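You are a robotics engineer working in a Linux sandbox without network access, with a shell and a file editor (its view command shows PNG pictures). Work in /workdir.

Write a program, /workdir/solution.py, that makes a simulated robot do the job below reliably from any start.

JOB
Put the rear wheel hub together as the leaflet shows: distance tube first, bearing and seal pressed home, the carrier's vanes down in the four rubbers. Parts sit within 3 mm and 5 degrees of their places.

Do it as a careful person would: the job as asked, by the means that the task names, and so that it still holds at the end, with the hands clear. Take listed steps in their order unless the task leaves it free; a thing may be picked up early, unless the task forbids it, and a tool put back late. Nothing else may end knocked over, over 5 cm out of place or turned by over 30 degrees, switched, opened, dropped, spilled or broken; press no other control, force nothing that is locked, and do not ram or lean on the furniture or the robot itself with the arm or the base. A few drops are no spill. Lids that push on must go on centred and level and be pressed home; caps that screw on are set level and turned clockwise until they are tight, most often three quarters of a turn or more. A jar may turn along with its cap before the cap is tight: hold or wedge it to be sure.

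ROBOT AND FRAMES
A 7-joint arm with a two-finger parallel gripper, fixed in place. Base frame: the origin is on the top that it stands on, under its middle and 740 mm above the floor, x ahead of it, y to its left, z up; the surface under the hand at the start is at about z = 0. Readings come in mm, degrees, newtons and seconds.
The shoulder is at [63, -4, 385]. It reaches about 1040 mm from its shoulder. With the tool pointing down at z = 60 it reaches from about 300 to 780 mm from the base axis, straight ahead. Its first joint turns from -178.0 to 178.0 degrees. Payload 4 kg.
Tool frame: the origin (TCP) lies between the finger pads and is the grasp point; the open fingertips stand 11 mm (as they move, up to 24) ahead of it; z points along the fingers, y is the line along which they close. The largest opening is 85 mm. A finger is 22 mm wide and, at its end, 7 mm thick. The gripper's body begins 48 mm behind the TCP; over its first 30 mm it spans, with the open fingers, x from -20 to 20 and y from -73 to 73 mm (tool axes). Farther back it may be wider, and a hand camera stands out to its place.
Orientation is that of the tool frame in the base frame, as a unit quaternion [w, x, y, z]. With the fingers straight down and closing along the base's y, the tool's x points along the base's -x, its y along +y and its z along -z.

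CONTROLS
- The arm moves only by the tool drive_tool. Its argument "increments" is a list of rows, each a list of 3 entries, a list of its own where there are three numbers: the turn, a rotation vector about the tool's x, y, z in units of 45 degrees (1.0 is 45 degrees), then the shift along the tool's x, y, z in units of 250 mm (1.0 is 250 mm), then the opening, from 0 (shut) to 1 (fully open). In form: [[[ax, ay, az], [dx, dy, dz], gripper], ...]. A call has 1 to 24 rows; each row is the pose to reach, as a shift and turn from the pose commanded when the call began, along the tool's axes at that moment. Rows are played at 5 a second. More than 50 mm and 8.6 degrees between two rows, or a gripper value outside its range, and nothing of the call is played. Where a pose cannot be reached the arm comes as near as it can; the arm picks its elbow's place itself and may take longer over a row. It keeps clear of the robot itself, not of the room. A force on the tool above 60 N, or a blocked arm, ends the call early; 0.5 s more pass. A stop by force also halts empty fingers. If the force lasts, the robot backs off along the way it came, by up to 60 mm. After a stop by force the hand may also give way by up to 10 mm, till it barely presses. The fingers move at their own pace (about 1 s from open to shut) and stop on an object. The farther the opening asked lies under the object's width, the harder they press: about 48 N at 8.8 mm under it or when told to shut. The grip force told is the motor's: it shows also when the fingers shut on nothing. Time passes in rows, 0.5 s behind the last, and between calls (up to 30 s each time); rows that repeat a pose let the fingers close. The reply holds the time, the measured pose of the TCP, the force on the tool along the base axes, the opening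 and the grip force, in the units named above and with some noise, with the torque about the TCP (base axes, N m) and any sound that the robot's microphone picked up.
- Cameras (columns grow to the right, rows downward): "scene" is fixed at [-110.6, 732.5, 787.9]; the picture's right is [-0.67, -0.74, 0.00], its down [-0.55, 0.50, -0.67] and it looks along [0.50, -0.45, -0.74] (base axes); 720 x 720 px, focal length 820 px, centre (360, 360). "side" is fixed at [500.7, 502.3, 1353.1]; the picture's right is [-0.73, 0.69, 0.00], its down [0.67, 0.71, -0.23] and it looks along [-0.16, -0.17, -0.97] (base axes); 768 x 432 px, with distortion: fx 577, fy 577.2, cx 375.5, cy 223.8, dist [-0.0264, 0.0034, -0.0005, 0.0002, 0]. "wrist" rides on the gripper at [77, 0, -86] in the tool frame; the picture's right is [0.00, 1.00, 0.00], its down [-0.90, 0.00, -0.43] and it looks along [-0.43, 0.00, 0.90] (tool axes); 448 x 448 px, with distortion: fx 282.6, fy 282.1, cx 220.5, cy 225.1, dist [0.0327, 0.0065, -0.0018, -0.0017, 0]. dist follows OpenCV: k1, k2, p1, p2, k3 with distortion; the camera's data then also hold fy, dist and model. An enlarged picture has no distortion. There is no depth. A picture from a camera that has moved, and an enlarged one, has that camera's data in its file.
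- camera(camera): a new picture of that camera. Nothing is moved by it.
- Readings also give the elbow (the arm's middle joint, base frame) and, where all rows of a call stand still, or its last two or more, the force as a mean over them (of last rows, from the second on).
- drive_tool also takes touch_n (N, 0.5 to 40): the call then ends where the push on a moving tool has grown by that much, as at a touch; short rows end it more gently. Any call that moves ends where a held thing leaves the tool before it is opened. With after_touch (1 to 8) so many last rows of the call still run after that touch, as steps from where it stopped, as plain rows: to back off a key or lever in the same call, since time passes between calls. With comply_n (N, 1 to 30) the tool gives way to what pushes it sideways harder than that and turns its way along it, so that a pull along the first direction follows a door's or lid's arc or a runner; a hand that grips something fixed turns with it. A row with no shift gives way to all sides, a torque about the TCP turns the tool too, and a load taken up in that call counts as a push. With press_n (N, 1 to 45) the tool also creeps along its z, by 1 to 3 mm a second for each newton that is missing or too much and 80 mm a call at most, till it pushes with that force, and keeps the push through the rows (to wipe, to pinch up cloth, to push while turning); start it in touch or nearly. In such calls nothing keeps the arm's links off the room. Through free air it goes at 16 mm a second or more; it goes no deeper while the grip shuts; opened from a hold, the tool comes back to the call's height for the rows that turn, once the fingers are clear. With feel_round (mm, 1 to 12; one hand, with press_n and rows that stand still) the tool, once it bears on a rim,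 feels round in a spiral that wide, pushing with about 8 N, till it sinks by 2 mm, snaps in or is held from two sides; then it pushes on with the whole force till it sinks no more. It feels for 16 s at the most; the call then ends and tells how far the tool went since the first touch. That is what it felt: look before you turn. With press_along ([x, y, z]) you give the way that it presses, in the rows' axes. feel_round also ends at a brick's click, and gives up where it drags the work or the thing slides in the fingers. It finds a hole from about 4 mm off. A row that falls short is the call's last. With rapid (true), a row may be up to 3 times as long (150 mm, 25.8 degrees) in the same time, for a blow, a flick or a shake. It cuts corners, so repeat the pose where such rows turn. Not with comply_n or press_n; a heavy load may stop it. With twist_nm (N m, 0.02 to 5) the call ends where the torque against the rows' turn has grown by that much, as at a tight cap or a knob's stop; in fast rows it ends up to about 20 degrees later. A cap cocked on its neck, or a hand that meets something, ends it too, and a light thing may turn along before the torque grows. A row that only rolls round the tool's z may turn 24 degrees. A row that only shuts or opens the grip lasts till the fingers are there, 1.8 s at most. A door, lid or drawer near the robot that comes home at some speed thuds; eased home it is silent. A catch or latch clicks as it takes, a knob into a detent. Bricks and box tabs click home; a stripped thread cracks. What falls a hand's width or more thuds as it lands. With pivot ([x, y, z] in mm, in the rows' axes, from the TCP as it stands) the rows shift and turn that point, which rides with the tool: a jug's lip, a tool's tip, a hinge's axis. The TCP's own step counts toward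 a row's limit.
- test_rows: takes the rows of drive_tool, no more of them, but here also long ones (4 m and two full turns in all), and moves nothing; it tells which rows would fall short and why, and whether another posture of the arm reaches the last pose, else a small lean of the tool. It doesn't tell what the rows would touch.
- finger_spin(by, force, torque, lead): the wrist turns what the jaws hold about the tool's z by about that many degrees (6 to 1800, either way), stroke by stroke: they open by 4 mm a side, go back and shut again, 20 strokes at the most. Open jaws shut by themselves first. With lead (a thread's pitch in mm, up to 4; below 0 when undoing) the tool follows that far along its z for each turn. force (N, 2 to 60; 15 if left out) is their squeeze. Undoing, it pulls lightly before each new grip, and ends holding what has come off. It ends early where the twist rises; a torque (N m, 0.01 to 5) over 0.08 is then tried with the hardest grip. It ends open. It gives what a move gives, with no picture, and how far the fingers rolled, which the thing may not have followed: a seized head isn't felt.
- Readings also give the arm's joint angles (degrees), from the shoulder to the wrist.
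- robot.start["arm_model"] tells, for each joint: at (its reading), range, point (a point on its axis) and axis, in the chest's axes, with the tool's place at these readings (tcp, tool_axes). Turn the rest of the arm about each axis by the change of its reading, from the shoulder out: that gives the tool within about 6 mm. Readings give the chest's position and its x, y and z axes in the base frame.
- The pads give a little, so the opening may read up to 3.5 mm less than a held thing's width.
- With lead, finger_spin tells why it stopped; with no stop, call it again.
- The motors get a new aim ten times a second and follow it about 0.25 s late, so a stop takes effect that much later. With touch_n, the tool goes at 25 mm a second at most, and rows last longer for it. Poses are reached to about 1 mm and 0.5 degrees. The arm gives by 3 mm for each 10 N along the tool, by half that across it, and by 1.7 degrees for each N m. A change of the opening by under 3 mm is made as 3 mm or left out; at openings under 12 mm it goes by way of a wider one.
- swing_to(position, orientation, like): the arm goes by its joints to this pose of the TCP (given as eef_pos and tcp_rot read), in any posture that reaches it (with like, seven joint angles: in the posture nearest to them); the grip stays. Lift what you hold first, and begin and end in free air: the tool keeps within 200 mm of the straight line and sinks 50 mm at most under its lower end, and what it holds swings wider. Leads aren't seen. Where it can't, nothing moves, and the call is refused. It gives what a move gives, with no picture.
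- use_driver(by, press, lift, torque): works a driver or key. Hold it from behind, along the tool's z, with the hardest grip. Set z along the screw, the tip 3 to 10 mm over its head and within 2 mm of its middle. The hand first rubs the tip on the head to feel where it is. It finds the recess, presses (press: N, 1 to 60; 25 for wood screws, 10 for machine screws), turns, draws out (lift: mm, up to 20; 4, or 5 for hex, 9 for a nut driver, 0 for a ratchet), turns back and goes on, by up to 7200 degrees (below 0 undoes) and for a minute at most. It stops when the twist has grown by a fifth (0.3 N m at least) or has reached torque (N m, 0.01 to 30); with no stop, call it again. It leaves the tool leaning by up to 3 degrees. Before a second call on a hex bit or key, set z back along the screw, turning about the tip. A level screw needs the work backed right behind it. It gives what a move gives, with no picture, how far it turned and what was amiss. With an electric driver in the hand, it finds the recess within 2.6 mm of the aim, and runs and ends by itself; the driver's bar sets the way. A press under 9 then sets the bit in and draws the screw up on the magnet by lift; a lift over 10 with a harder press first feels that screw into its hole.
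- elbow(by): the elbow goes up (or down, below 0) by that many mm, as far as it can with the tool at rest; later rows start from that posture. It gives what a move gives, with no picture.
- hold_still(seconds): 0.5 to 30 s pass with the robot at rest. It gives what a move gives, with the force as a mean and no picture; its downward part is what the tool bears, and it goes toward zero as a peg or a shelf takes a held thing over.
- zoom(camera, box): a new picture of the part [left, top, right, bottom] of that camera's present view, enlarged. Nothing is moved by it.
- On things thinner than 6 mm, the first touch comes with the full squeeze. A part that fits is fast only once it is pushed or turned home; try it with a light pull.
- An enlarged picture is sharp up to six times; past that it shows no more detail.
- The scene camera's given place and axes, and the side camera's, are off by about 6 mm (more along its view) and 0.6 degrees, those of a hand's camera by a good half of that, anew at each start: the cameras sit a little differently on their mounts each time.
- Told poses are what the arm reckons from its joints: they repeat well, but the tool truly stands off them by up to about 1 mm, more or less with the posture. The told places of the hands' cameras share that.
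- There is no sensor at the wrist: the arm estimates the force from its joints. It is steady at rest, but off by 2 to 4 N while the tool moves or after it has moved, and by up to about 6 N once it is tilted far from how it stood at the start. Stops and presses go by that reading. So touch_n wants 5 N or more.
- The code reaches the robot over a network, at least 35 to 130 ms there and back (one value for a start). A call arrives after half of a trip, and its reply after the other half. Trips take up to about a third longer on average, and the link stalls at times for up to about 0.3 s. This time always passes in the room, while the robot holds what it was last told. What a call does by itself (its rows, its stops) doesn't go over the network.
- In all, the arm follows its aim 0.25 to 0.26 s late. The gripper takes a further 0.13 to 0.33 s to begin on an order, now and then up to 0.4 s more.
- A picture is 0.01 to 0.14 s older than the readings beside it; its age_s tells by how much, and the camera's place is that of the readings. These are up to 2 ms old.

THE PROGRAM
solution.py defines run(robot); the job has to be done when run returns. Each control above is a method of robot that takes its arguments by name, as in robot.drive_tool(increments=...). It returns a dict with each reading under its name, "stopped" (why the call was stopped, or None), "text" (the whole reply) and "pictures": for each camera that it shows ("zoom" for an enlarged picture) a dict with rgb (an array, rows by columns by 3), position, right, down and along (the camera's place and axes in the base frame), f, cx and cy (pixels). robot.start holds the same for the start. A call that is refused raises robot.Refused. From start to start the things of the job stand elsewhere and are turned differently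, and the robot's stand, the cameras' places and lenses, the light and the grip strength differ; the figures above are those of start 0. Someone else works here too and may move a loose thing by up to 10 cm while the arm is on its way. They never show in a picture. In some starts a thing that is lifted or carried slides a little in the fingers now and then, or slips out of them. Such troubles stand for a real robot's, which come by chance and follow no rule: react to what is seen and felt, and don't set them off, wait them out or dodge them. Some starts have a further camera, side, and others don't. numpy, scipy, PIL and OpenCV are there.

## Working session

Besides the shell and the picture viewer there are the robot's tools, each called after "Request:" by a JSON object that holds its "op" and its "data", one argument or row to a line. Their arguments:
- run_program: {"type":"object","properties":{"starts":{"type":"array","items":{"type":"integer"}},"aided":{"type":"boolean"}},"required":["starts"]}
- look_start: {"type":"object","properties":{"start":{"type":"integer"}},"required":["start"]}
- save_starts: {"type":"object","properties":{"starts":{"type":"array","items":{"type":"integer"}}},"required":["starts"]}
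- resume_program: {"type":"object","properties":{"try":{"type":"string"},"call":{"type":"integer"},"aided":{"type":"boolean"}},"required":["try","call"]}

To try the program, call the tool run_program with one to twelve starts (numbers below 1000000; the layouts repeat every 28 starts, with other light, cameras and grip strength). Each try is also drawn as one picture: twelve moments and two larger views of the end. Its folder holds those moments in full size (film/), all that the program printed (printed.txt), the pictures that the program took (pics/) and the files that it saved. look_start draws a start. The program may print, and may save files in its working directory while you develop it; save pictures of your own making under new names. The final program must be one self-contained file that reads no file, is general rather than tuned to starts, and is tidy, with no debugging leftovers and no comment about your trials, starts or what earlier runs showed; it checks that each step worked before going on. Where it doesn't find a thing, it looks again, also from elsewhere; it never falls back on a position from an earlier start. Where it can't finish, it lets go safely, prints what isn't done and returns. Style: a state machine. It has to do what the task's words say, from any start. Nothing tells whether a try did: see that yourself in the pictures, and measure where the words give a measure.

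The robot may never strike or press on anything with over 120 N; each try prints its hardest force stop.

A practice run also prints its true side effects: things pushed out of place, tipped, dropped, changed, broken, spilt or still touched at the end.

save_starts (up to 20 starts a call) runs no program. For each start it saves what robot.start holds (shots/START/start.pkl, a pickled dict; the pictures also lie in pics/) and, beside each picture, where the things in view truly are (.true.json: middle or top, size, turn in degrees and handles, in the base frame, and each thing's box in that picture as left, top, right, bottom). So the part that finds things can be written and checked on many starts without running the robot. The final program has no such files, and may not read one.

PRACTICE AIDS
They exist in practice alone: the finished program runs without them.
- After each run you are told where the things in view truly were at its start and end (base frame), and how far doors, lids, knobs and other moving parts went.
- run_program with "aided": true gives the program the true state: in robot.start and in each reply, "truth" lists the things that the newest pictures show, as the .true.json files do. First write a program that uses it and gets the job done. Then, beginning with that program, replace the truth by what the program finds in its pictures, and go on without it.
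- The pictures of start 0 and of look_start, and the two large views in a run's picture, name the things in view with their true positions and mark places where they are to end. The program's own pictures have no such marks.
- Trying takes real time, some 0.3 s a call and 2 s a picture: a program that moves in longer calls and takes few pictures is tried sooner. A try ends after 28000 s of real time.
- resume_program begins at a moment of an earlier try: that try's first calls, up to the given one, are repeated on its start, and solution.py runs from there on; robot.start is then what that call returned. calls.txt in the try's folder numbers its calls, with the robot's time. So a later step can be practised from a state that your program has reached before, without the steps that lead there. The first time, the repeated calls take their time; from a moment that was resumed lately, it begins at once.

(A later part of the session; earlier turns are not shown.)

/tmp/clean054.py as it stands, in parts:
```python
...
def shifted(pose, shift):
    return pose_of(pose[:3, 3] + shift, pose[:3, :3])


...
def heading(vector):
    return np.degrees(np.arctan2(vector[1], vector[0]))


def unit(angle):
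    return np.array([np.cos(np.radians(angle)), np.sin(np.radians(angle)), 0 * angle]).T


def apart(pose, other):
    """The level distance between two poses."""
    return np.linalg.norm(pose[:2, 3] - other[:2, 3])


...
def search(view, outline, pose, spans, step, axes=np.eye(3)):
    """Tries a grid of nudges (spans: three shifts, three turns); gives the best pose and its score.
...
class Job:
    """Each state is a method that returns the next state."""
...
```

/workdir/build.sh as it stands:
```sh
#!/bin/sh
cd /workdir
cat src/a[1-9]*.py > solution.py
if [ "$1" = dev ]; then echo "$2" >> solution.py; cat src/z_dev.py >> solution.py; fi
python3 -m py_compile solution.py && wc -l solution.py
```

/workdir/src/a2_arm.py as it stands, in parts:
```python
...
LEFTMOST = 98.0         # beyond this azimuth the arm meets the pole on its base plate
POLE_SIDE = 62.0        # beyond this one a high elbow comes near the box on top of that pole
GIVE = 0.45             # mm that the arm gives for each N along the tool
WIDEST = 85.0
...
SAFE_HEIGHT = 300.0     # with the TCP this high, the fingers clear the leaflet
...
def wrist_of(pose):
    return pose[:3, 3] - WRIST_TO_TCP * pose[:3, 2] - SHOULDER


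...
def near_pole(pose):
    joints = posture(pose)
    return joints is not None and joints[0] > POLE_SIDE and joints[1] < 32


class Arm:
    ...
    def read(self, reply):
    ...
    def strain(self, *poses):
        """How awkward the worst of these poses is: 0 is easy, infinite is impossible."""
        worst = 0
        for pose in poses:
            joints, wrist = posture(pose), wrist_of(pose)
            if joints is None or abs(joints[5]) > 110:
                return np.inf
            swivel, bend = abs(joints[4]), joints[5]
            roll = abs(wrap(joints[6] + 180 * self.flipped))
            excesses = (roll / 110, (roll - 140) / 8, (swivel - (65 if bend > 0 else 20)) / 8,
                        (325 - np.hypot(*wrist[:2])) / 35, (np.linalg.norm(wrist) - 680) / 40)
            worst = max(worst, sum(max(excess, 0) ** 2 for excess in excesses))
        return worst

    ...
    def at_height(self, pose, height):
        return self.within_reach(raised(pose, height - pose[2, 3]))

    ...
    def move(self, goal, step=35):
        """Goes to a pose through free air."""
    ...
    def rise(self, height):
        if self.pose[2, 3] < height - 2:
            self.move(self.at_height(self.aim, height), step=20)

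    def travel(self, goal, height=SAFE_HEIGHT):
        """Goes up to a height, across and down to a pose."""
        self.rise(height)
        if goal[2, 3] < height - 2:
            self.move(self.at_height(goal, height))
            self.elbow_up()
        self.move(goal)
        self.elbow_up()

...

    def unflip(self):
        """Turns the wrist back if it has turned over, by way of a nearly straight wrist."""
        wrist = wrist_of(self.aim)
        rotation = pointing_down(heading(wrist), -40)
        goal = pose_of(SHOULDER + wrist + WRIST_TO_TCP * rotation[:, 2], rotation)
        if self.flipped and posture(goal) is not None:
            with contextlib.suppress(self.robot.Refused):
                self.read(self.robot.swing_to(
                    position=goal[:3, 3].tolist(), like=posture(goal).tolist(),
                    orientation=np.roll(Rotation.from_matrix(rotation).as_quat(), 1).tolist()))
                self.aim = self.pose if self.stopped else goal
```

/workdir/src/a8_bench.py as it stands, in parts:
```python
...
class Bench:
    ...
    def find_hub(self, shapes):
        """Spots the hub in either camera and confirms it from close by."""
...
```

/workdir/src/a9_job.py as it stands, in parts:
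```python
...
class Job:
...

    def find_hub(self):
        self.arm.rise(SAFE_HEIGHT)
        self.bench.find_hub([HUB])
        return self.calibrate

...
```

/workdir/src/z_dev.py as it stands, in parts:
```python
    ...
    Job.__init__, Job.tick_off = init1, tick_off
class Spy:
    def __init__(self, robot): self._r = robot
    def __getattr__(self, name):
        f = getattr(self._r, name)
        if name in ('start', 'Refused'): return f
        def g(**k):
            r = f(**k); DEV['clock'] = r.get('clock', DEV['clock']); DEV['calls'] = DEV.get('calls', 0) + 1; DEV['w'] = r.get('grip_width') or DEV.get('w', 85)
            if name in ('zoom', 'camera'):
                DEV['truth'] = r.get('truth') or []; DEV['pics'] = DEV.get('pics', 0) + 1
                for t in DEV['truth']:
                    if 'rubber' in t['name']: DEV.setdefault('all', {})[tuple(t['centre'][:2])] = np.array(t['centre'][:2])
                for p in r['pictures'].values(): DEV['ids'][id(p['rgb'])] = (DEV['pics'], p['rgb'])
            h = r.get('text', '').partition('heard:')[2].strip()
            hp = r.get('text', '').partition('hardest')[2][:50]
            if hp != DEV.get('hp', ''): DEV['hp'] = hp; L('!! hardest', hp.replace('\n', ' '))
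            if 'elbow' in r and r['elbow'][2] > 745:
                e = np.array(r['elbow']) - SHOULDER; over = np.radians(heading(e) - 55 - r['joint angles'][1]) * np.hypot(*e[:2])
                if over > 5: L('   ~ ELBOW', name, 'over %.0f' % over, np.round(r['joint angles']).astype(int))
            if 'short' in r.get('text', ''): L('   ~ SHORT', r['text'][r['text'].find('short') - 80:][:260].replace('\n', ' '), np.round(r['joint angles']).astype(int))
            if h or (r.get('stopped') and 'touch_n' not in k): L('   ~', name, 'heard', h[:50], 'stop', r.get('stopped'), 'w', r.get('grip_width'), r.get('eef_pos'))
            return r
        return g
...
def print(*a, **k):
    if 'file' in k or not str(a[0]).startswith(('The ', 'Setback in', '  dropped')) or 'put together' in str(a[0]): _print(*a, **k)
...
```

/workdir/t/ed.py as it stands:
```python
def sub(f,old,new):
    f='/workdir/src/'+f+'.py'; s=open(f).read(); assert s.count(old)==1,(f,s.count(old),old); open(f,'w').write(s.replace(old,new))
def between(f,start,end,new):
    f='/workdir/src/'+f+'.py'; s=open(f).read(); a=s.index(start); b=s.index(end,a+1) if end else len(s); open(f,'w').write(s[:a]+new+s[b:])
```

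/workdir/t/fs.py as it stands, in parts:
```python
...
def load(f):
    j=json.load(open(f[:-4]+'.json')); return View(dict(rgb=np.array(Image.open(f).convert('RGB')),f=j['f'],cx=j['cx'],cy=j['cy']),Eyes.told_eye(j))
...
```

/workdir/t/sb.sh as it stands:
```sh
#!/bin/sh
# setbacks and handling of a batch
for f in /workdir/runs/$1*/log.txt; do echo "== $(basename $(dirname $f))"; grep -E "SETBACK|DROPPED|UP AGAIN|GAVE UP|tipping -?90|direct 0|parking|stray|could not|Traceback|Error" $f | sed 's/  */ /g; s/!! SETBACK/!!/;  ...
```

```bash
cd /workdir && python3 - <<'E'
exec(open('/workdir/t/ed.py').read())
sub('a2_arm','''POLE_SIDE = 62.0        # beyond this one a high elbow comes near the box on top of that pole
''','''POLE_SIDE = (62, 78)    # beyond these a high elbow is near the box on that pole, and behind it
UNDER_BOX = 575.0       # with the wrist this far out, the elbow passes under that box
''')
sub('a2_arm','''joints[0] > POLE_SIDE and joints[1] < 32''','''joints[0] > POLE_SIDE[0] and joints[1] < 32''')
sub('a2_arm','''            excesses = (roll / 110, (roll - 140) / 8, (swivel - (65 if bend > 0 else 20)) / 8,
                        (325 - np.hypot(*wrist[:2])) / 35, (np.linalg.norm(wrist) - 680) / 40)
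''','''            excesses = (roll / 110, (roll - 140) / 8, (swivel - (65 if bend > 0 else 20)) / 8,
                        (325 - np.hypot(*wrist[:2])) / 35, (np.linalg.norm(wrist) - 680) / 40,
                        min(joints[0] - POLE_SIDE[1], 5) * (18 < joints[1] < 32) / 1.2)
''')
sub('a2_arm','''    def unflip(self):
''','''    def round_pole(self):
        """From behind the pole, swings round it at a distance."""
        wrist = wrist_of(self.aim)
        if heading(wrist) > POLE_SIDE[1] + 4:
            for azimuth in (heading(wrist), POLE_SIDE[1] - 4.0):
                shift = max(UNDER_BOX, np.hypot(*wrist[:2])) * unit(azimuth) - wrist_of(self.aim)
                self.move(self.at_height(shifted(self.aim, shift), SAFE_HEIGHT), step=20)

    def unflip(self):
''')
sub('a9_job','''    def find_hub(self):
        self.arm.rise(SAFE_HEIGHT)
''','''    def find_hub(self):
        self.arm.round_pole()
        self.arm.rise(SAFE_HEIGHT)
''')
sub('z_dev','''class Spy:
''','''if globals().get('STOP'):
    _ih = Job.tick_off
    Job.tick_off = lambda self: _ih(self) and (self.withdraw if len(self.todo) <= 9 - STOP else self.find_part)
class Spy:
''')
E
./build.sh dev "STOP=1"; python3 - <<'E'
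import json,glob,re,numpy as np
o={}
for f in sorted(glob.glob('runs/0*_start*/pics/000_wrist.json')+glob.glob('shots/*/pics/000_wrist.json')):
    n=int(re.search(r'(?:start|shots/)(\d+)',f).group(1))
    d=json.load(open(f)); p=np.array(d['position']); a=np.array(d['along']); dn=np.array(d['down'])
    z=0.9*a-0.43*dn; x=-0.43*a-0.9*dn; t=p-77*x+86*z
    az=np.degrees(np.arctan2(t[1],t[0]-60))
    if az>79 and t[2]>250: o[n]=(int(az),int(round(np.hypot(t[0]-60,t[1]),-1)),int(round(t[2],-1)))
print(o)
E
```

```text
2174 solution.py
{96: (104, 470, 290), 47: (114, 480, 370), 208: (91, 460, 350), 215: (97, 500, 360)}
```

Request:
{"op": "run_program", "data": {
  "starts": [96,47,208,215],
  "aided": true
}}

```text
start 96: the program ran to its end; ended at 126 s after 106 calls; force stops 0; side effects: none; picture: runs/063_start96/film.png
truly, at the start (base frame, mm): rear wheel hub middle [251.0, 407.0, 39.0], turned 19.0 degrees; long distance tube middle [412.0, 611.0, 28.0], turned -58.0 degrees; sprocket carrier middle [199.0, 700.0, 27.0], turned -105.0 degrees; gold axle collar middle [247.0, 137.0, 13.0], turned 37.0 degrees; black damper rubber middle [114.0, 387.0, 14.0], turned 6.0 degrees; black damper rubber middle [280.0, 228.0, 14.0], turned 67.0 degrees; black damper rubber middle [383.0, 194.0, 14.0], turned -13.0 degrees; black damper rubber middle [391.0, 349.0, 14.0], turned -7.0 degrees; wheel bearing middle [345.0, 582.0, 6.0], turned -178.0 degrees; brown dust seal middle [351.0, 648.0, 5.0], turned 179.0 degrees; leaflet middle [-89.0, 462.0, 133.0], turned 100.0 degrees
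truly, at the end (base frame, mm): rear wheel hub middle [251.0, 407.0, 39.0], turned 19.0 degrees; long distance tube middle [250.0, 407.0, 42.0], turned -63.0 degrees; sprocket carrier middle [199.0, 700.0, 27.0], turned -105.0 degrees; gold axle collar middle [247.0, 137.0, 13.0], turned 37.0 degrees; black damper rubber middle [114.0, 387.0, 14.0], turned 6.0 degrees; black damper rubber middle [280.0, 228.0, 14.0], turned 67.0 degrees; black damper rubber middle [383.0, 194.0, 14.0], turned -13.0 degrees; black damper rubber middle [391.0, 349.0, 14.0], turned -7.0 degrees; wheel bearing middle [345.0, 582.0, 6.0], turned -178.0 degrees; brown dust seal middle [351.0, 648.0, 5.0], turned 179.0 degrees; leaflet middle [-89.0, 462.0, 133.0], turned 100.0 degrees
Not done: bearing, rubber, rubber, rubber, rubber, sprocket carrier, dust seal, collar.
clock 126 calls 106 pics 28 real 115

start 47: the program ran to its end; ended at 116 s after 89 calls; force stops 0; side effects: none; picture: runs/063_start47/film.png
truly, at the start (base frame, mm): rear wheel hub middle [159.0, 407.0, 39.0], turned 89.0 degrees; long distance tube middle [274.0, 326.0, 28.0], turned 178.0 degrees; sprocket carrier middle [159.0, 585.0, 27.0], turned -178.0 degrees; gold axle collar middle [349.0, 405.0, 13.0], turned 38.0 degrees; black damper rubber middle [293.0, 238.0, 14.0], turned -42.0 degrees; black damper rubber middle [193.0, 24.0, 14.0], turned 94.0 degrees; black damper rubber middle [119.0, 238.0, 14.0], turned 88.0 degrees; black damper rubber middle [183.0, 159.0, 14.0], turned -121.0 degrees; wheel bearing middle [289.0, 544.0, 6.0], turned -91.0 degrees; brown dust seal middle [196.0, 765.0, 5.0], turned -80.0 degrees; leaflet middle [-83.0, 485.0, 133.0],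 turned 104.0 degrees
truly, at the end (base frame, mm): rear wheel hub middle [159.0, 407.0, 39.0], turned 89.0 degrees; long distance tube middle [159.0, 408.0, 42.0], turned -157.0 degrees; sprocket carrier middle [159.0, 585.0, 27.0], turned -178.0 degrees; gold axle collar middle [349.0, 405.0, 13.0], turned 38.0 degrees; black damper rubber middle [293.0, 238.0, 14.0], turned -42.0 degrees; black damper rubber middle [193.0, 24.0, 14.0], turned 94.0 degrees; black damper rubber middle [119.0, 238.0, 14.0], turned 88.0 degrees; black damper rubber middle [183.0, 159.0, 14.0], turned -121.0 degrees; wheel bearing middle [289.0, 544.0, 6.0], turned -91.0 degrees; brown dust seal middle [196.0, 765.0, 5.0], turned -80.0 degrees; leaflet middle [-83.0, 485.0, 133.0], turned 104.0 degrees
Not done: bearing, rubber, rubber, rubber, rubber, sprocket carrier, dust seal, collar.
clock 116 calls 89 pics 25 real 100

start 208: the program ran to its end; ended at 271 s after 219 calls; force stops 0; side effects: none; picture: runs/063_start208/film.png
truly, at the start (base frame, mm): rear wheel hub middle [251.0, 407.0, 39.0], turned 19.0 degrees; long distance tube middle [412.0, 611.0, 28.0], turned -58.0 degrees; sprocket carrier middle [199.0, 700.0, 27.0], turned -105.0 degrees; gold axle collar middle [247.0, 137.0, 13.0], turned 37.0 degrees; black damper rubber middle [114.0, 387.0, 14.0], turned 6.0 degrees; black damper rubber middle [280.0, 228.0, 14.0], turned 67.0 degrees; black damper rubber middle [383.0, 194.0, 14.0], turned -13.0 degrees; black damper rubber middle [391.0, 349.0, 14.0], turned -7.0 degrees; wheel bearing middle [345.0, 582.0, 6.0], turned -178.0 degrees; brown dust seal middle [351.0, 648.0, 5.0], turned 179.0 degrees; leaflet middle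 [-89.0, 462.0, 133.0], turned 100.0 degrees
truly, at the end (base frame, mm): rear wheel hub middle [251.0, 407.0, 39.0], turned 19.0 degrees; long distance tube middle [250.0, 406.0, 42.0], turned 76.0 degrees; sprocket carrier middle [199.0, 700.0, 27.0], turned -105.0 degrees; gold axle collar middle [247.0, 137.0, 13.0], turned 37.0 degrees; black damper rubber middle [114.0, 387.0, 14.0], turned 6.0 degrees; black damper rubber middle [280.0, 228.0, 14.0], turned 67.0 degrees; black damper rubber middle [383.0, 194.0, 14.0], turned -13.0 degrees; black damper rubber middle [391.0, 349.0, 14.0], turned -7.0 degrees; wheel bearing middle [345.0, 582.0, 6.0], turned -178.0 degrees; brown dust seal middle [351.0, 648.0, 5.0], turned 179.0 degrees; leaflet middle [-89.0, 462.0, 133.0], turned 100.0 degrees
Not done: bearing, rubber, rubber, rubber, rubber, sprocket carrier, dust seal, collar.
clock 271 calls 219 pics 66 real 231

start 215: the program ran to its end; ended at 148 s after 121 calls; force stops 0; side effects: none; picture: runs/063_start215/film.png
truly, at the start (base frame, mm): rear wheel hub middle [159.0, 407.0, 39.0], turned 89.0 degrees; long distance tube middle [274.0, 326.0, 28.0], turned 178.0 degrees; sprocket carrier middle [159.0, 585.0, 27.0], turned -178.0 degrees; gold axle collar middle [349.0, 405.0, 13.0], turned 38.0 degrees; black damper rubber middle [293.0, 238.0, 14.0], turned -42.0 degrees; black damper rubber middle [193.0, 24.0, 14.0], turned 94.0 degrees; black damper rubber middle [119.0, 238.0, 14.0], turned 88.0 degrees; black damper rubber middle [183.0, 159.0, 14.0], turned -121.0 degrees; wheel bearing middle [289.0, 544.0, 6.0], turned -91.0 degrees; brown dust seal middle [196.0, 765.0, 5.0], turned -80.0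 degrees; leaflet middle [-83.0, 485.0, 133.0], turned 104.0 degrees
truly, at the end (base frame, mm): rear wheel hub middle [159.0, 407.0, 39.0], turned 89.0 degrees; long distance tube middle [158.0, 408.0, 42.0], turned -161.0 degrees; sprocket carrier middle [159.0, 585.0, 27.0], turned -178.0 degrees; gold axle collar middle [349.0, 405.0, 13.0], turned 38.0 degrees; black damper rubber middle [293.0, 238.0, 14.0], turned -42.0 degrees; black damper rubber middle [193.0, 24.0, 14.0], turned 94.0 degrees; black damper rubber middle [119.0, 238.0, 14.0], turned 88.0 degrees; black damper rubber middle [183.0, 159.0, 14.0], turned -121.0 degrees; wheel bearing middle [289.0, 544.0, 6.0], turned -91.0 degrees; brown dust seal middle [196.0, 765.0, 5.0], turned -80.0 degrees; leaflet middle [-83.0, 485.0, 133.0], turned 104.0 degrees
Not done: bearing, rubber, rubber, rubber, rubber, sprocket carrier, dust seal, collar.
clock 148 calls 121 pics 35 real 125
```

```bash
cd /workdir && t/sb.sh 063 | cut -c1-170; for f in runs/063*/log.txt; do echo $f; grep "ELBOW\|SHORT" $f | sort -k6 -n -r | head -4 | cut -c1-150; grep -m9 "travel" $f | cut -c1-110 | tail -8; done; ./build.sh
```

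```text
== 063_start208
 87.5 !! it is not in the fingers
 95.7 stray None f014 [('tube', array([184.9, 252.8, 10. ]), 90)]
 120.8 grasp yaw 65 pitch -53 tipping 90 w 20 direct 0 t0.0 ahead 0 gaps 21 99 solid 42
 126.5 parking [399.1 455.2 27.5] up [-0. 0. -1.] of 78 strain 0.1 t0.1 gaps 59 53 solid 24
 188.7 !! it is not in the fingers
 197.7 stray None f023 [('tube', array([150.7, 51.9, 28. ]), 180)]
== 063_start215
 11.5 !! a move was stopped in row 3: the arm was blocked (arm near the robot's body); the commanded pose is now the measured one
 23.1 !! a move was stopped in row 3: the arm was blocked (arm near the robot's body); the commanded pose is now the measured one
== 063_start47
== 063_start96
runs/063_start208/log.txt
  20.8    travel [244.8 402.8 200.5] y65.3 l0.3 q [ 70  33   7 104  -5  44   5]
  22.8    travel [244.4 402.1 125.5] y65.3 l0.1 q [ 69  41   5 107  -6  32   6]
  28.0    travel [244.4 402.8 125.3] y155.5 l0.0 q [ 59  42  -9 107  11  32  80]
  30.2    travel [264.5 338.  190.3] y155.5 l0.1 q [ 50  30 -12 113  10  37  87]
  42.6    travel [182.9 376.1 190.3] y-24.6 l0.2 q [ 87  30  21 114 -17  39 -79]
  45.4    travel [244.6 402.8 124.8] y-24.6 l0.2 q [ 77  42  17 107 -21  34 -71]
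  49.7    travel [244.7 403.  150.6] y65.4 l21.9 q [ 66  33   2 129  14  -4 -14]
  55.0    travel [228.  361.2 300.8] y65.1 l14.9 q [ 52  11 -15 119   5  36  -5]
runs/063_start215/log.txt
  13.8    ~ ELBOW drive_tool over 25 [92 28 -6 89  3 62  8]
  12.7    ~ ELBOW drive_tool over 25 [92 28 -6 89  3 62  8]
  11.5    ~ ELBOW drive_tool over 25 [92 28 -6 89  3 62  8]
  25.4    ~ ELBOW drive_tool over 24 [91 28 -7 91  4 62 10]
  21.5    travel [ -4.4 505.3 300.7] y97.2 l0.2 q [95 32 -3 82  2 65 -1]
  33.5    travel [ -4.5 505.4 299.6] y97.0 l0.4 q [95 32 -4 82  3 65 -3]
  36.4    travel [ 61.9 363.  299.6] y140.3 l0.3 q [ 77  16 -16 110   6  54  45]
  40.1    travel [166.1 456.1 299.7] y76.8 l5.0 q [76 24 -1 97  0 54  0]
  42.7    travel [159.1 410.9 200.2] y76.4 l0.2 q [ 76  31   0 108   0  41   0]
  44.6    travel [159.  411.1 124.7] y76.4 l0.2 q [ 76  40   0 111   0  30   0]
  49.7    travel [159.1 411.2 125. ] y166.3 l0.0 q [ 65  41 -16 110  21  31  71]
  53.2    travel [190.6 351.1 190.2] y166.3 l0.2 q [ 65  28  -6 118   5  35  92]
runs/063_start47/log.txt
  51.3    ~ ELBOW drive_tool over 18 [ 83  11  -7 118  19  42 -62]
  50.3    ~ ELBOW drive_tool over 14 [ 80  11  -8 119  18  40 -53]
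  15.9    travel [162.3 421.9 199.6] y76.5 l0.2 q [ 78  32   2 106  -1  42   2]
  18.1    travel [162.4 422.3 124.9] y76.5 l0.2 q [ 77  40   1 109  -1  31   1]
  23.3    travel [162.6 422.5 125.4] y166.3 l0.2 q [ 66  42 -14 108  18  32  73]
  27.2    travel [194.6 362.9 190. ] y166.3 l0.2 q [ 56  30 -19 115  16  37  81]
  39.8    travel [162.8 422.3 125.3] y-13.6 l0.1 q [ 86  41  15 109 -18  32 -73]
  44.5    travel [162.3 422.3 150.7] y76.4 l22.0 q [ 79  33   3 131  17  -6 -18]
  51.3    travel [122.3 375.  299.9] y41.3 l14.9 q [ 83  11  -7 118  19  42 -62]
  54.1    travel [164.4 434.7 300.5] y76.5 l10.1 q [ 64  20 -17 106   8  46  -8]
runs/063_start96/log.txt
  17.1    travel [248.5 409.9 199.9] y65.3 l0.1 q [ 74  34  13 103 -10  45  10]
  18.9    travel [249.1 410.  124.7] y65.3 l0.1 q [ 73  42  11 106 -14  34  13]
  23.6    travel [249.  410.3 124.8] y155.2 l0.1 q [ 57  43 -12 105  16  34  76]
  26.5    travel [268.6 346.1 189.9] y155.2 l0.1 q [ 47  32 -16 112  14  39  83]
  39.8    travel [186.5 383.9 190.2] y-24.7 l0.3 q [ 81  30  14 112 -11  38 -85]
  41.9    travel [249.1 409.9 124.4] y-24.7 l0.2 q [ 72  42  11 106 -14  34 -77]
  46.3    travel [247.9 410.4 149.9] y65.2 l22.1 q [ 68  34   3 128  23  -4 -23]
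  51.6    travel [229.7 361.8 300. ] y64.8 l15.0 q [ 43  12 -26 118  10  36 -10]
1930 solution.py
```

```bash
cd /workdir && python3 - <<'E'
exec(open('/workdir/t/ed.py').read())
sub('a2_arm','''    def round_pole(self):
        """From behind the pole, swings round it at a distance."""
        wrist = wrist_of(self.aim)
        if heading(wrist) > POLE_SIDE[1] + 4:
            for azimuth in (heading(wrist), POLE_SIDE[1] - 4.0):
                shift = max(UNDER_BOX, np.hypot(*wrist[:2])) * unit(azimuth) - wrist_of(self.aim)
                self.move(self.at_height(shifted(self.aim, shift), SAFE_HEIGHT), step=20)

''','')
sub('a2_arm','''    def travel(self, goal, height=SAFE_HEIGHT):
        """Goes up to a height, across and down to a pose."""
        self.rise(height)
''','''    def round_pole(self, goal):
        """On the way in from high up behind the pole, first swings round it at a distance."""
        wrist = wrist_of(self.aim)
        behind = heading(wrist) > POLE_SIDE[1] + 4 and self.joints[1] > 21
        if behind and self.aim[2, 3] > SAFE_HEIGHT - 40 and apart(goal, self.aim) > 50:
            for azimuth in (heading(wrist), POLE_SIDE[1] - 4.0):
                shift = max(UNDER_BOX, np.hypot(*wrist[:2])) * unit(azimuth) - wrist_of(self.aim)
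                self.move(self.at_height(shifted(self.aim, shift), SAFE_HEIGHT), step=20)

    def travel(self, goal, height=SAFE_HEIGHT):
        """Goes up to a height, across and down to a pose."""
        if np.hypot(*wrist_of(goal)[:2]) < UNDER_BOX:
            self.round_pole(goal)
        self.rise(height)
''')
sub('a2_arm','''    def round_pole(self, goal):
        """On the way in from high up behind the pole, first swings round it at a distance."""
        wrist = wrist_of(self.aim)
        behind = heading(wrist) > POLE_SIDE[1] + 4 and self.joints[1] > 21
        if behind and self.aim[2, 3] > SAFE_HEIGHT - 40 and apart(goal, self.aim) > 50:
''','''    def round_pole(self, goal):
        """On the way in from high up behind the pole, first swings round it at a distance."""
        wrist = wrist_of(self.aim)
        behind = heading(wrist) > POLE_SIDE[1] + 4 and self.joints[1] > 21
        inwards = np.hypot(*wrist_of(goal)[:2]) < UNDER_BOX and apart(goal, self.aim) > 50
        if behind and inwards and self.aim[2, 3] > SAFE_HEIGHT - 40:
''')
sub('a2_arm','''        if np.hypot(*wrist_of(goal)[:2]) < UNDER_BOX:
            self.round_pole(goal)
''','''        self.round_pole(goal)
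''')
sub('a9_job','''        self.arm.round_pole()
        self.arm.rise(SAFE_HEIGHT)
''','')
sub('a2_arm','(18 < joints[1] < 32)','(18 < joints[1] < 35)')
E
./build.sh dev "STOP=1"; grep -n -A4 "def find_hub(self):" src/a9_job.py
```

```text
2175 solution.py
61:    def find_hub(self):
62-        self.bench.find_hub([HUB])
63-        return self.calibrate
64-
65-    def calibrate(self):
```

Request:
{"op": "run_program", "data": {
  "starts": [96,47,215],
  "aided": true
}}

```text
start 96: the program ran to its end; ended at 116 s after 95 calls; force stops 0; side effects: none; picture: runs/064_start96/film.png
truly, at the start (base frame, mm): rear wheel hub middle [251.0, 407.0, 39.0], turned 19.0 degrees; long distance tube middle [412.0, 611.0, 28.0], turned -58.0 degrees; sprocket carrier middle [199.0, 700.0, 27.0], turned -105.0 degrees; gold axle collar middle [247.0, 137.0, 13.0], turned 37.0 degrees; black damper rubber middle [114.0, 387.0, 14.0], turned 6.0 degrees; black damper rubber middle [280.0, 228.0, 14.0], turned 67.0 degrees; black damper rubber middle [383.0, 194.0, 14.0], turned -13.0 degrees; black damper rubber middle [391.0, 349.0, 14.0], turned -7.0 degrees; wheel bearing middle [345.0, 582.0, 6.0], turned -178.0 degrees; brown dust seal middle [351.0, 648.0, 5.0], turned 179.0 degrees; leaflet middle [-89.0, 462.0, 133.0], turned 100.0 degrees
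truly, at the end (base frame, mm): rear wheel hub middle [251.0, 407.0, 39.0], turned 19.0 degrees; long distance tube middle [250.0, 407.0, 42.0], turned -59.0 degrees; sprocket carrier middle [199.0, 700.0, 27.0], turned -105.0 degrees; gold axle collar middle [247.0, 137.0, 13.0], turned 37.0 degrees; black damper rubber middle [114.0, 387.0, 14.0], turned 6.0 degrees; black damper rubber middle [280.0, 228.0, 14.0], turned 67.0 degrees; black damper rubber middle [383.0, 194.0, 14.0], turned -13.0 degrees; black damper rubber middle [391.0, 349.0, 14.0], turned -7.0 degrees; wheel bearing middle [345.0, 582.0, 6.0], turned -178.0 degrees; brown dust seal middle [351.0, 648.0, 5.0], turned 179.0 degrees; leaflet middle [-89.0, 462.0, 133.0], turned 100.0 degrees
Not done: bearing, rubber, rubber, rubber, rubber, sprocket carrier, dust seal, collar.
clock 116 calls 95 pics 26 real 101

start 47: the program ran to its end; ended at 142 s after 113 calls; force stops 0; side effects: none; picture: runs/064_start47/film.png
truly, at the start (base frame, mm): rear wheel hub middle [159.0, 407.0, 39.0], turned 89.0 degrees; long distance tube middle [274.0, 326.0, 28.0], turned 178.0 degrees; sprocket carrier middle [159.0, 585.0, 27.0], turned -178.0 degrees; gold axle collar middle [349.0, 405.0, 13.0], turned 38.0 degrees; black damper rubber middle [293.0, 238.0, 14.0], turned -42.0 degrees; black damper rubber middle [193.0, 24.0, 14.0], turned 94.0 degrees; black damper rubber middle [119.0, 238.0, 14.0], turned 88.0 degrees; black damper rubber middle [183.0, 159.0, 14.0], turned -121.0 degrees; wheel bearing middle [289.0, 544.0, 6.0], turned -91.0 degrees; brown dust seal middle [196.0, 765.0, 5.0], turned -80.0 degrees; leaflet middle [-83.0, 485.0, 133.0],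 turned 104.0 degrees
truly, at the end (base frame, mm): rear wheel hub middle [159.0, 407.0, 39.0], turned 89.0 degrees; long distance tube middle [159.0, 408.0, 42.0], turned -158.0 degrees; sprocket carrier middle [159.0, 585.0, 27.0], turned -178.0 degrees; gold axle collar middle [349.0, 405.0, 13.0], turned 38.0 degrees; black damper rubber middle [293.0, 238.0, 14.0], turned -42.0 degrees; black damper rubber middle [193.0, 24.0, 14.0], turned 94.0 degrees; black damper rubber middle [119.0, 238.0, 14.0], turned 88.0 degrees; black damper rubber middle [183.0, 159.0, 14.0], turned -121.0 degrees; wheel bearing middle [289.0, 544.0, 6.0], turned -91.0 degrees; brown dust seal middle [196.0, 765.0, 5.0], turned -80.0 degrees; leaflet middle [-83.0, 485.0, 133.0], turned 104.0 degrees
Not done: bearing, rubber, rubber, rubber, rubber, sprocket carrier, dust seal, collar.
clock 141 calls 113 pics 26 real 119

start 215: the program ran to its end; ended at 155 s after 132 calls; force stops 0; side effects: none; picture: runs/064_start215/film.png
truly, at the start (base frame, mm): rear wheel hub middle [159.0, 407.0, 39.0], turned 89.0 degrees; long distance tube middle [274.0, 326.0, 28.0], turned 178.0 degrees; sprocket carrier middle [159.0, 585.0, 27.0], turned -178.0 degrees; gold axle collar middle [349.0, 405.0, 13.0], turned 38.0 degrees; black damper rubber middle [293.0, 238.0, 14.0], turned -42.0 degrees; black damper rubber middle [193.0, 24.0, 14.0], turned 94.0 degrees; black damper rubber middle [119.0, 238.0, 14.0], turned 88.0 degrees; black damper rubber middle [183.0, 159.0, 14.0], turned -121.0 degrees; wheel bearing middle [289.0, 544.0, 6.0], turned -91.0 degrees; brown dust seal middle [196.0, 765.0, 5.0], turned -80.0 degrees; leaflet middle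 [-83.0, 485.0, 133.0], turned 104.0 degrees
truly, at the end (base frame, mm): rear wheel hub middle [234.0, 444.0, 39.0], turned 90.0 degrees; long distance tube middle [234.0, 443.0, 42.0], turned -159.0 degrees; sprocket carrier middle [159.0, 585.0, 27.0], turned -178.0 degrees; gold axle collar middle [349.0, 405.0, 13.0], turned 38.0 degrees; black damper rubber middle [293.0, 238.0, 14.0], turned -42.0 degrees; black damper rubber middle [193.0, 24.0, 14.0], turned 94.0 degrees; black damper rubber middle [119.0, 238.0, 14.0], turned 88.0 degrees; black damper rubber middle [183.0, 159.0, 14.0], turned -121.0 degrees; wheel bearing middle [289.0, 544.0, 6.0], turned -91.0 degrees; brown dust seal middle [196.0, 765.0, 5.0], turned -80.0 degrees; leaflet middle [-83.0, 485.0, 133.0], turned 104.0 degrees
Not done: bearing, rubber, rubber, rubber, rubber, sprocket carrier, dust seal, collar.
clock 154 calls 132 pics 38 real 133
```

```bash
cd /workdir && t/sb.sh 064 | cut -c1-170; for f in runs/064*/log.txt; do echo $f; grep "ELBOW\|SHORT" $f | sort -k6 -n -r | head -3 | cut -c1-150; grep -m5 "travel" $f | cut -c1-110; done; ./build.sh && awk 'length>100{print FILENAME": "FNR}' src/a*.py; python3 /tmp/unused.py
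```

```text
== 064_start215
 1.6 !! a move was stopped in row 4: the arm was blocked (arm near the robot's body); the commanded pose is now the measured one
 32.4 !! the hub is not where it was
== 064_start47
== 064_start96
runs/064_start215/log.txt
   3.9    ~ ELBOW drive_tool over 45 [99 30  3 77 -1 74 71]
   2.8    ~ ELBOW drive_tool over 45 [99 30  3 77 -1 74 71]
   1.6    ~ ELBOW drive_tool over 45 [98 30  2 77 -1 74 71]
   8.9    travel [ -6.3 525.4 300.2] y97.2 l5.1 q [105  38  15  72  -9  76   7]
  17.0    travel [ 62.5 362.1 300.4] y140.5 l0.2 q [ 87  15  -3 111   1  55  50]
  20.6    travel [166.2 455.9 299.9] y76.7 l4.9 q [84 24 11 97 -6 54  5]
  24.9    travel [159.2 411.  199.7] y76.4 l0.2 q [ 83  31  10 108  -8  42   7]
  27.1    travel [158.6 410.1 124.6] y76.4 l0.2 q [ 81  40   7 111  -9  30   8]
runs/064_start47/log.txt
  13.2    travel [158.7 457.7 300.5] y77.8 l4.9 q [78 24  1 97  0 54  1]
  15.9    travel [162.1 422.1 199.8] y76.6 l0.0 q [ 78  32   2 106  -2  42   2]
  18.3    travel [163.  422.3 125.3] y76.5 l0.1 q [ 77  40   1 109  -2  31   2]
  23.5    travel [162.8 422.2 125.3] y166.4 l0.1 q [ 66  42 -15 108  19  32  73]
  27.4    travel [194.4 363.2 190.2] y166.4 l0.1 q [ 56  30 -19 115  16  37  82]
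runs/064_start96/log.txt
  13.0    travel [278.  445.7 300.1] y63.6 l5.0 q [73 28 14 92 -8 57  7]
  17.2    travel [247.  409.9 199.9] y65.6 l0.2 q [ 74  34  13 103 -10  45   9]
  19.4    travel [246.7 410.5 125.2] y65.6 l0.2 q [ 73  42  11 106 -13  34  12]
  24.2    travel [246.8 410.6 125.4] y155.5 l0.2 q [ 56  43 -14 105  16  34  76]
  27.2    travel [267.1 345.7 189.5] y155.5 l0.1 q [ 47  32 -16 112  14  38  84]
1931 solution.py
unused ['_', '__init__']
undefined ['trouble']
```

```bash
cd /workdir && ls && wc -l src/*.py && cat src/a2_arm.py
```

```text
__pycache__
build.sh
e1.py
e2.py
e3.py
e4.py
e5.py
e6.py
e7.py
e8.py
lib0.py
meas.py
mont.py
pics
runs
shots
solution.py
src
src_bak6
src_bak7
src_bak8
src_bak9
start0
t
    99 src/a1_base.py
   286 src/a2_arm.py
   169 src/a3_parts.py
   111 src/a4_view.py
   141 src/a5_fit.py
   174 src/a6_find.py
   240 src/a7_plan.py
   336 src/a8_bench.py
   375 src/a9_job.py
   243 src/z_dev.py
  2174 total
# ---------------------------------------------------------------- arm and hand

SHOULDER = np.array([60.0, 0.0, 384.8])
UPPER_ARM, FOREARM, WRIST_TO_TCP = 420.8, 314.3, 309.5
WRIST_REACH = (272.0, 722.0)
WRIST_OFF_AXIS = 260.0  # any nearer, and the elbow leans back over the base
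LEFTMOST = 98.0         # beyond this azimuth the arm meets the pole on its base plate
POLE_SIDE = (62, 78)    # beyond these a high elbow is near the box on that pole, and behind it
UNDER_BOX = 575.0       # with the wrist this far out, the elbow passes under that box
GIVE = 0.45             # mm that the arm gives for each N along the tool
WIDEST = 85.0
FINGER_HALF_WIDTH, FINGER_THICKNESS = 11.0, 7.0
SAFE_HEIGHT = 300.0     # with the TCP this high, the fingers clear the leaflet
CARRY_HEIGHT = 205.0    # with the TCP this high, the hand's body and camera clear it


def fingertip(opening):
    """How far the fingertips stand ahead of the TCP."""
    return 23.6 - 12.6 * (max(opening - 10, 0) / 75) ** 2


def finger_boxes(opening):
    """The fingers and their links, as x, y and z ranges in the tool frame."""
    tip, inner = fingertip(opening), opening / 2
    layers = [(FINGER_HALF_WIDTH, FINGER_THICKNESS, (tip - 10, tip)),
              (FINGER_HALF_WIDTH, 14, (tip - 37, tip - 10)), (16, 30, (-50, tip - 37))]
    return [((-half, half), (side * inner, side * (inner + thick)), span)
            for side in (-1, 1) for half, thick, span in layers]


def finger_corners(opening):
    return np.concatenate([box_corners(*box) for box in finger_boxes(opening)])


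@functools.lru_cache
def hand_points(opening):
    """Points that fill the hand, its camera and the wrist."""
    span = max(62, opening / 2 + 30)
    boxes = finger_boxes(opening) + [
        ((-20, 20), (-span, span), (-80, -48)), ((-38, 38), (-42, 42), (-310, -80)),
        ((62, 105), (-24, 24), (-125, -75)), ((-62, -38), (-24, 24), (-150, -90)),
        ((38, 80), (-47, 47), (-175, -145))]
    return np.concatenate([
        box_corners(*(np.linspace(a, b, int(abs(b - a) / 19) + 2) for a, b in box))
        for box in boxes])


def wrist_of(pose):
    return pose[:3, 3] - WRIST_TO_TCP * pose[:3, 2] - SHOULDER


def posture(pose):
    """The joint angles for a tool pose with the elbow up, or None if out of reach."""
    wrist = wrist_of(pose)
    reach = np.linalg.norm(wrist)
    azimuth = heading(wrist)
    if (not WRIST_REACH[0] <= reach <= WRIST_REACH[1] or np.hypot(*wrist[:2]) < WRIST_OFF_AXIS
            or not -LEFTMOST - 30 < azimuth < LEFTMOST):
        return None
    shoulder = np.degrees(np.arccos(wrist[2] / reach) - np.arccos(
        (reach ** 2 + UPPER_ARM ** 2 - FOREARM ** 2) / (2 * reach * UPPER_ARM)))
    elbow = np.degrees(np.arccos(
        (reach ** 2 - UPPER_ARM ** 2 - FOREARM ** 2) / (2 * UPPER_ARM * FOREARM)))
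    forearm = rotation_of([0, 0, azimuth]) @ rotation_of([0, shoulder + elbow, 0])
    hand = forearm.T @ pose[:3, :3]
    swivel = (heading(hand[:, 2]) + 90) % 180 - 90
    hand = rotation_of([0, 0, -swivel]) @ hand
    bend = np.degrees(np.arctan2(hand[0, 2], hand[2, 2]))
    roll = np.degrees(np.arctan2(hand[1, 0], -hand[1, 1]))
    return np.array([azimuth, shoulder, 0, elbow, -swivel, bend, roll])


def near_pole(pose):
    joints = posture(pose)
    return joints is not None and joints[0] > POLE_SIDE[0] and joints[1] < 32


class Arm:
    """Straight, guarded moves in the base frame."""

    def __init__(self, robot):
        self.robot = robot
        self.heard = ""
        self.load = None        # the width of what the fingers should be holding
        self.read(robot.start)
        self.aim = self.pose
        self.opening = min(self.width, WIDEST)

    def read(self, reply):
        w, x, y, z = reply["tcp_rot"]
        self.pose = pose_of(reply["eef_pos"], Rotation.from_quat([x, y, z, w]).as_matrix())
        self.joints = np.array(reply["joint angles"])
        self.elbow = np.array(reply["elbow"])
        self.width, self.squeeze = reply["grip_width"], reply["grip_force"]
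        self.push = reply["ft_force"][2]
        self.stopped = reply.get("stopped") or ""
        self.heard += reply.get("text", "").partition("heard:")[2]

    @property
    def flipped(self):
        """Whether the wrist has turned over, which shifts the last joint by half a turn."""
        return abs(self.joints[4]) > 90

    @property
    def holding(self):
        return self.load is not None and abs(self.width - self.load) < 4 and self.squeeze > 1.5

    def check_hold(self):
        if self.load is not None and not self.holding:
            raise Setback("it is not in the fingers")

    def roll_for(self, pose):
        """The last joint's angle at a pose, or None if the arm cannot take the pose."""
        joints = posture(pose)
        return None if joints is None else wrap(joints[6] + 180 * self.flipped)

    def strain(self, *poses):
        """How awkward the worst of these poses is: 0 is easy, infinite is impossible."""
        worst = 0
        for pose in poses:
            joints, wrist = posture(pose), wrist_of(pose)
            if joints is None or abs(joints[5]) > 110:
                return np.inf
            swivel, bend = abs(joints[4]), joints[5]
            roll = abs(wrap(joints[6] + 180 * self.flipped))
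            excesses = (roll / 110, (roll - 140) / 8, (swivel - (65 if bend > 0 else 20)) / 8,
                        (325 - np.hypot(*wrist[:2])) / 35, (np.linalg.norm(wrist) - 680) / 40,
                        min(joints[0] - POLE_SIDE[1], 5) * (18 < joints[1] < 35) / 1.2)
            worst = max(worst, sum(max(excess, 0) ** 2 for excess in excesses))
        return worst

    def drive(self, path, **options):
        """Plays poses as rows; tells whether all of them were played."""
        for first in range(0, len(path), 24):
            chunk = path[first:first + 24]
            steps = [inverse(self.aim) @ pose for pose in chunk]
            rows = [[(vector_of(step[:3, :3]) / 45).tolist(), (step[:3, 3] / 250).tolist(),
                     self.opening / WIDEST] for step in steps]
            self.read(self.robot.drive_tool(increments=rows, **options))
            self.aim = chunk[-1]
            miss = inverse(self.aim) @ self.pose
            off = np.linalg.norm(miss[:3, 3]) > 4 or np.linalg.norm(vector_of(miss[:3, :3])) > 3
            if self.stopped or (off and not options):
                self.aim = self.pose
                return False
        return True

    def path(self, start, goal, step):
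        """A straight path, turning the way that keeps the last joint within its range."""
        (tilt, yaw), (end_tilt, end_yaw) = tilt_and_yaw(start), tilt_and_yaw(goal)
        turn = wrap(end_yaw - yaw)
        roll, end_roll = self.roll_for(start), self.roll_for(goal)
        if abs(turn) > 10 and end_roll is not None:
            roll = self.joints[6] + (0 if roll is None else wrap(roll - self.joints[6]))
            likely = end_roll - roll + wrap(heading(wrist_of(goal)) - heading(wrist_of(start)))
            turn = likely + wrap(turn - likely)
        shift = goal[:3, 3] - start[:3, 3]
        count = int(max(np.linalg.norm(shift) / step,
                        (abs(turn) + np.linalg.norm(end_tilt - tilt)) / 8)) + 1
        path = [pose_of(start[:3, 3] + part * shift,
                        rotation_of(tilt + part * (end_tilt - tilt))
                        @ pointing_down(yaw + part * turn))
                for part in np.linspace(0, 1, count + 1)[1:]]
        nearest = min(320, *(np.hypot(*wrist_of(pose)[:2]) for pose in (start, goal)))
        path = [self.within_reach(pose, nearest) for pose in path[:-1]] + [goal]
        for index in range(200):    # where the path bends round the base, its steps grow
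            pair = [start, *path][index:index + 2]
            while len(pair) == 2 and apart(*pair) > 38 and len(path) < 200:
                halfway = pose_of((pair[0] + pair[1])[:3, 3] / 2, pair[1][:3, :3])
                pair[1] = self.within_reach(halfway, nearest)
                path.insert(index, pair[1])
        return path + [goal]

    def at_height(self, pose, height):
        return self.within_reach(raised(pose, height - pose[2, 3]))

    @staticmethod
    def within_reach(pose, nearest=WRIST_OFF_AXIS):
        """Moves a waypoint level, so that the wrist is neither too near nor too far."""
        wrist = wrist_of(pose)
        level = np.linalg.norm(wrist[:2])
        near, far = (np.sqrt(max(reach ** 2 - wrist[2] ** 2, nearest ** 2))
                     for reach in WRIST_REACH)
        return shifted(pose, unit(heading(wrist)) * (np.clip(level, near, far) - level))

    def follow(self, path):
        """Plays a path; near the pole in short pieces, so that the elbow cannot wander left."""
        if len(path) < 3 or not any(map(near_pole, path)):
            return self.drive(path)
        for first in range(0, len(path), 5):
            self.elbow_up(most_left=8)
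            if not self.drive(path[first:first + 5]):
                return False
        return True

    def move(self, goal, step=35):
        """Goes to a pose through free air."""
        for _ in range(4):
            arrived = self.follow(self.path(self.aim, goal, step))
            self.check_hold()
            if arrived:
                return
            if self.stopped and "left the tool" not in self.stopped:
                raise Setback(f"a move was {self.stopped}")
        raise Setback("the arm fell short of a pose")

    def rise(self, height):
        if self.pose[2, 3] < height - 2:
            self.move(self.at_height(self.aim, height), step=20)

    def round_pole(self, goal):
        """On the way in from high up behind the pole, first swings round it at a distance."""
        wrist = wrist_of(self.aim)
        behind = heading(wrist) > POLE_SIDE[1] + 4 and self.joints[1] > 21
        inwards = np.hypot(*wrist_of(goal)[:2]) < UNDER_BOX and apart(goal, self.aim) > 50
        if behind and inwards and self.aim[2, 3] > SAFE_HEIGHT - 40:
            for azimuth in (heading(wrist), POLE_SIDE[1] - 4.0):
                shift = max(UNDER_BOX, np.hypot(*wrist[:2])) * unit(azimuth) - wrist_of(self.aim)
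                self.move(self.at_height(shifted(self.aim, shift), SAFE_HEIGHT), step=20)

    def travel(self, goal, height=SAFE_HEIGHT):
        """Goes up to a height, across and down to a pose."""
        self.round_pole(goal)
        self.rise(height)
        if goal[2, 3] < height - 2:
            self.move(self.at_height(goal, height))
            self.elbow_up()
        self.move(goal)
        self.elbow_up()

    def settle(self, goal):
        """Goes to a nearby pose and trims out what the joints leave over."""
        self.move(goal, step=15)
        for _ in range(3):
            shift = goal[:3, 3] - self.pose[:3, 3]
            turn = vector_of(goal[:3, :3] @ self.pose[:3, :3].T)
            if np.linalg.norm(shift[:2]) < 0.45 and np.abs(turn).max() < 0.4:
                break
            self.drive([pose_of(self.aim[:3, 3] + 0.6 * shift,
                                rotation_of(0.6 * turn) @ self.aim[:3, :3])] * 2)

    def lower(self, height, touch=8, step=4):
        """Lowers the TCP to a height or to a touch; returns what is left of the way."""
        goal = raised(self.aim, height - self.pose[2, 3])
        self.drive(self.path(self.aim, goal, step), touch_n=touch)
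        self.check_hold()
        return self.pose[2, 3] - height

    def lift(self, by, step=15):
        self.move(raised(self.aim, by + self.pose[2, 3] - self.aim[2, 3]), step)

    def grip(self, opening):
        self.opening = float(np.clip(opening, 0, WIDEST))
        for _ in range(2):
            if self.drive([self.aim] * 3):
                break

    def press(self, force):
        """Pushes straight down with a force; returns the height that the TCP comes to."""
        down = self.aim[:3, :3].T @ [0, 0, -1.0]
        steady = min(force, 45)
        self.drive([self.aim] * 10, press_n=steady, press_along=down.tolist())
        self.aim = raised(self.pose, -GIVE * steady)
        if force > steady:
            self.drive([raised(self.aim, -GIVE * (force - steady))] * 4)
            self.aim = raised(self.pose, -GIVE * force)
        return self.pose[2, 3]

    def elbow_up(self, most_left=45):
        """Brings the elbow back over the arm if it has wandered to a side."""
        if not -45 < (self.elbow - SHOULDER) @ unit(heading(wrist_of(self.pose)) + 90) < most_left:
            self.read(self.robot.elbow(by=300))

    def unflip(self):
        """Turns the wrist back if it has turned over, by way of a nearly straight wrist."""
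        wrist = wrist_of(self.aim)
        rotation = pointing_down(heading(wrist), -40)
        goal = pose_of(SHOULDER + wrist + WRIST_TO_TCP * rotation[:, 2], rotation)
        if self.flipped and posture(goal) is not None:
            with contextlib.suppress(self.robot.Refused):
                self.read(self.robot.swing_to(
                    position=goal[:3, 3].tolist(), like=posture(goal).tolist(),
                    orientation=np.roll(Rotation.from_matrix(rotation).as_quat(), 1).tolist()))
                self.aim = self.pose if self.stopped else goal
```

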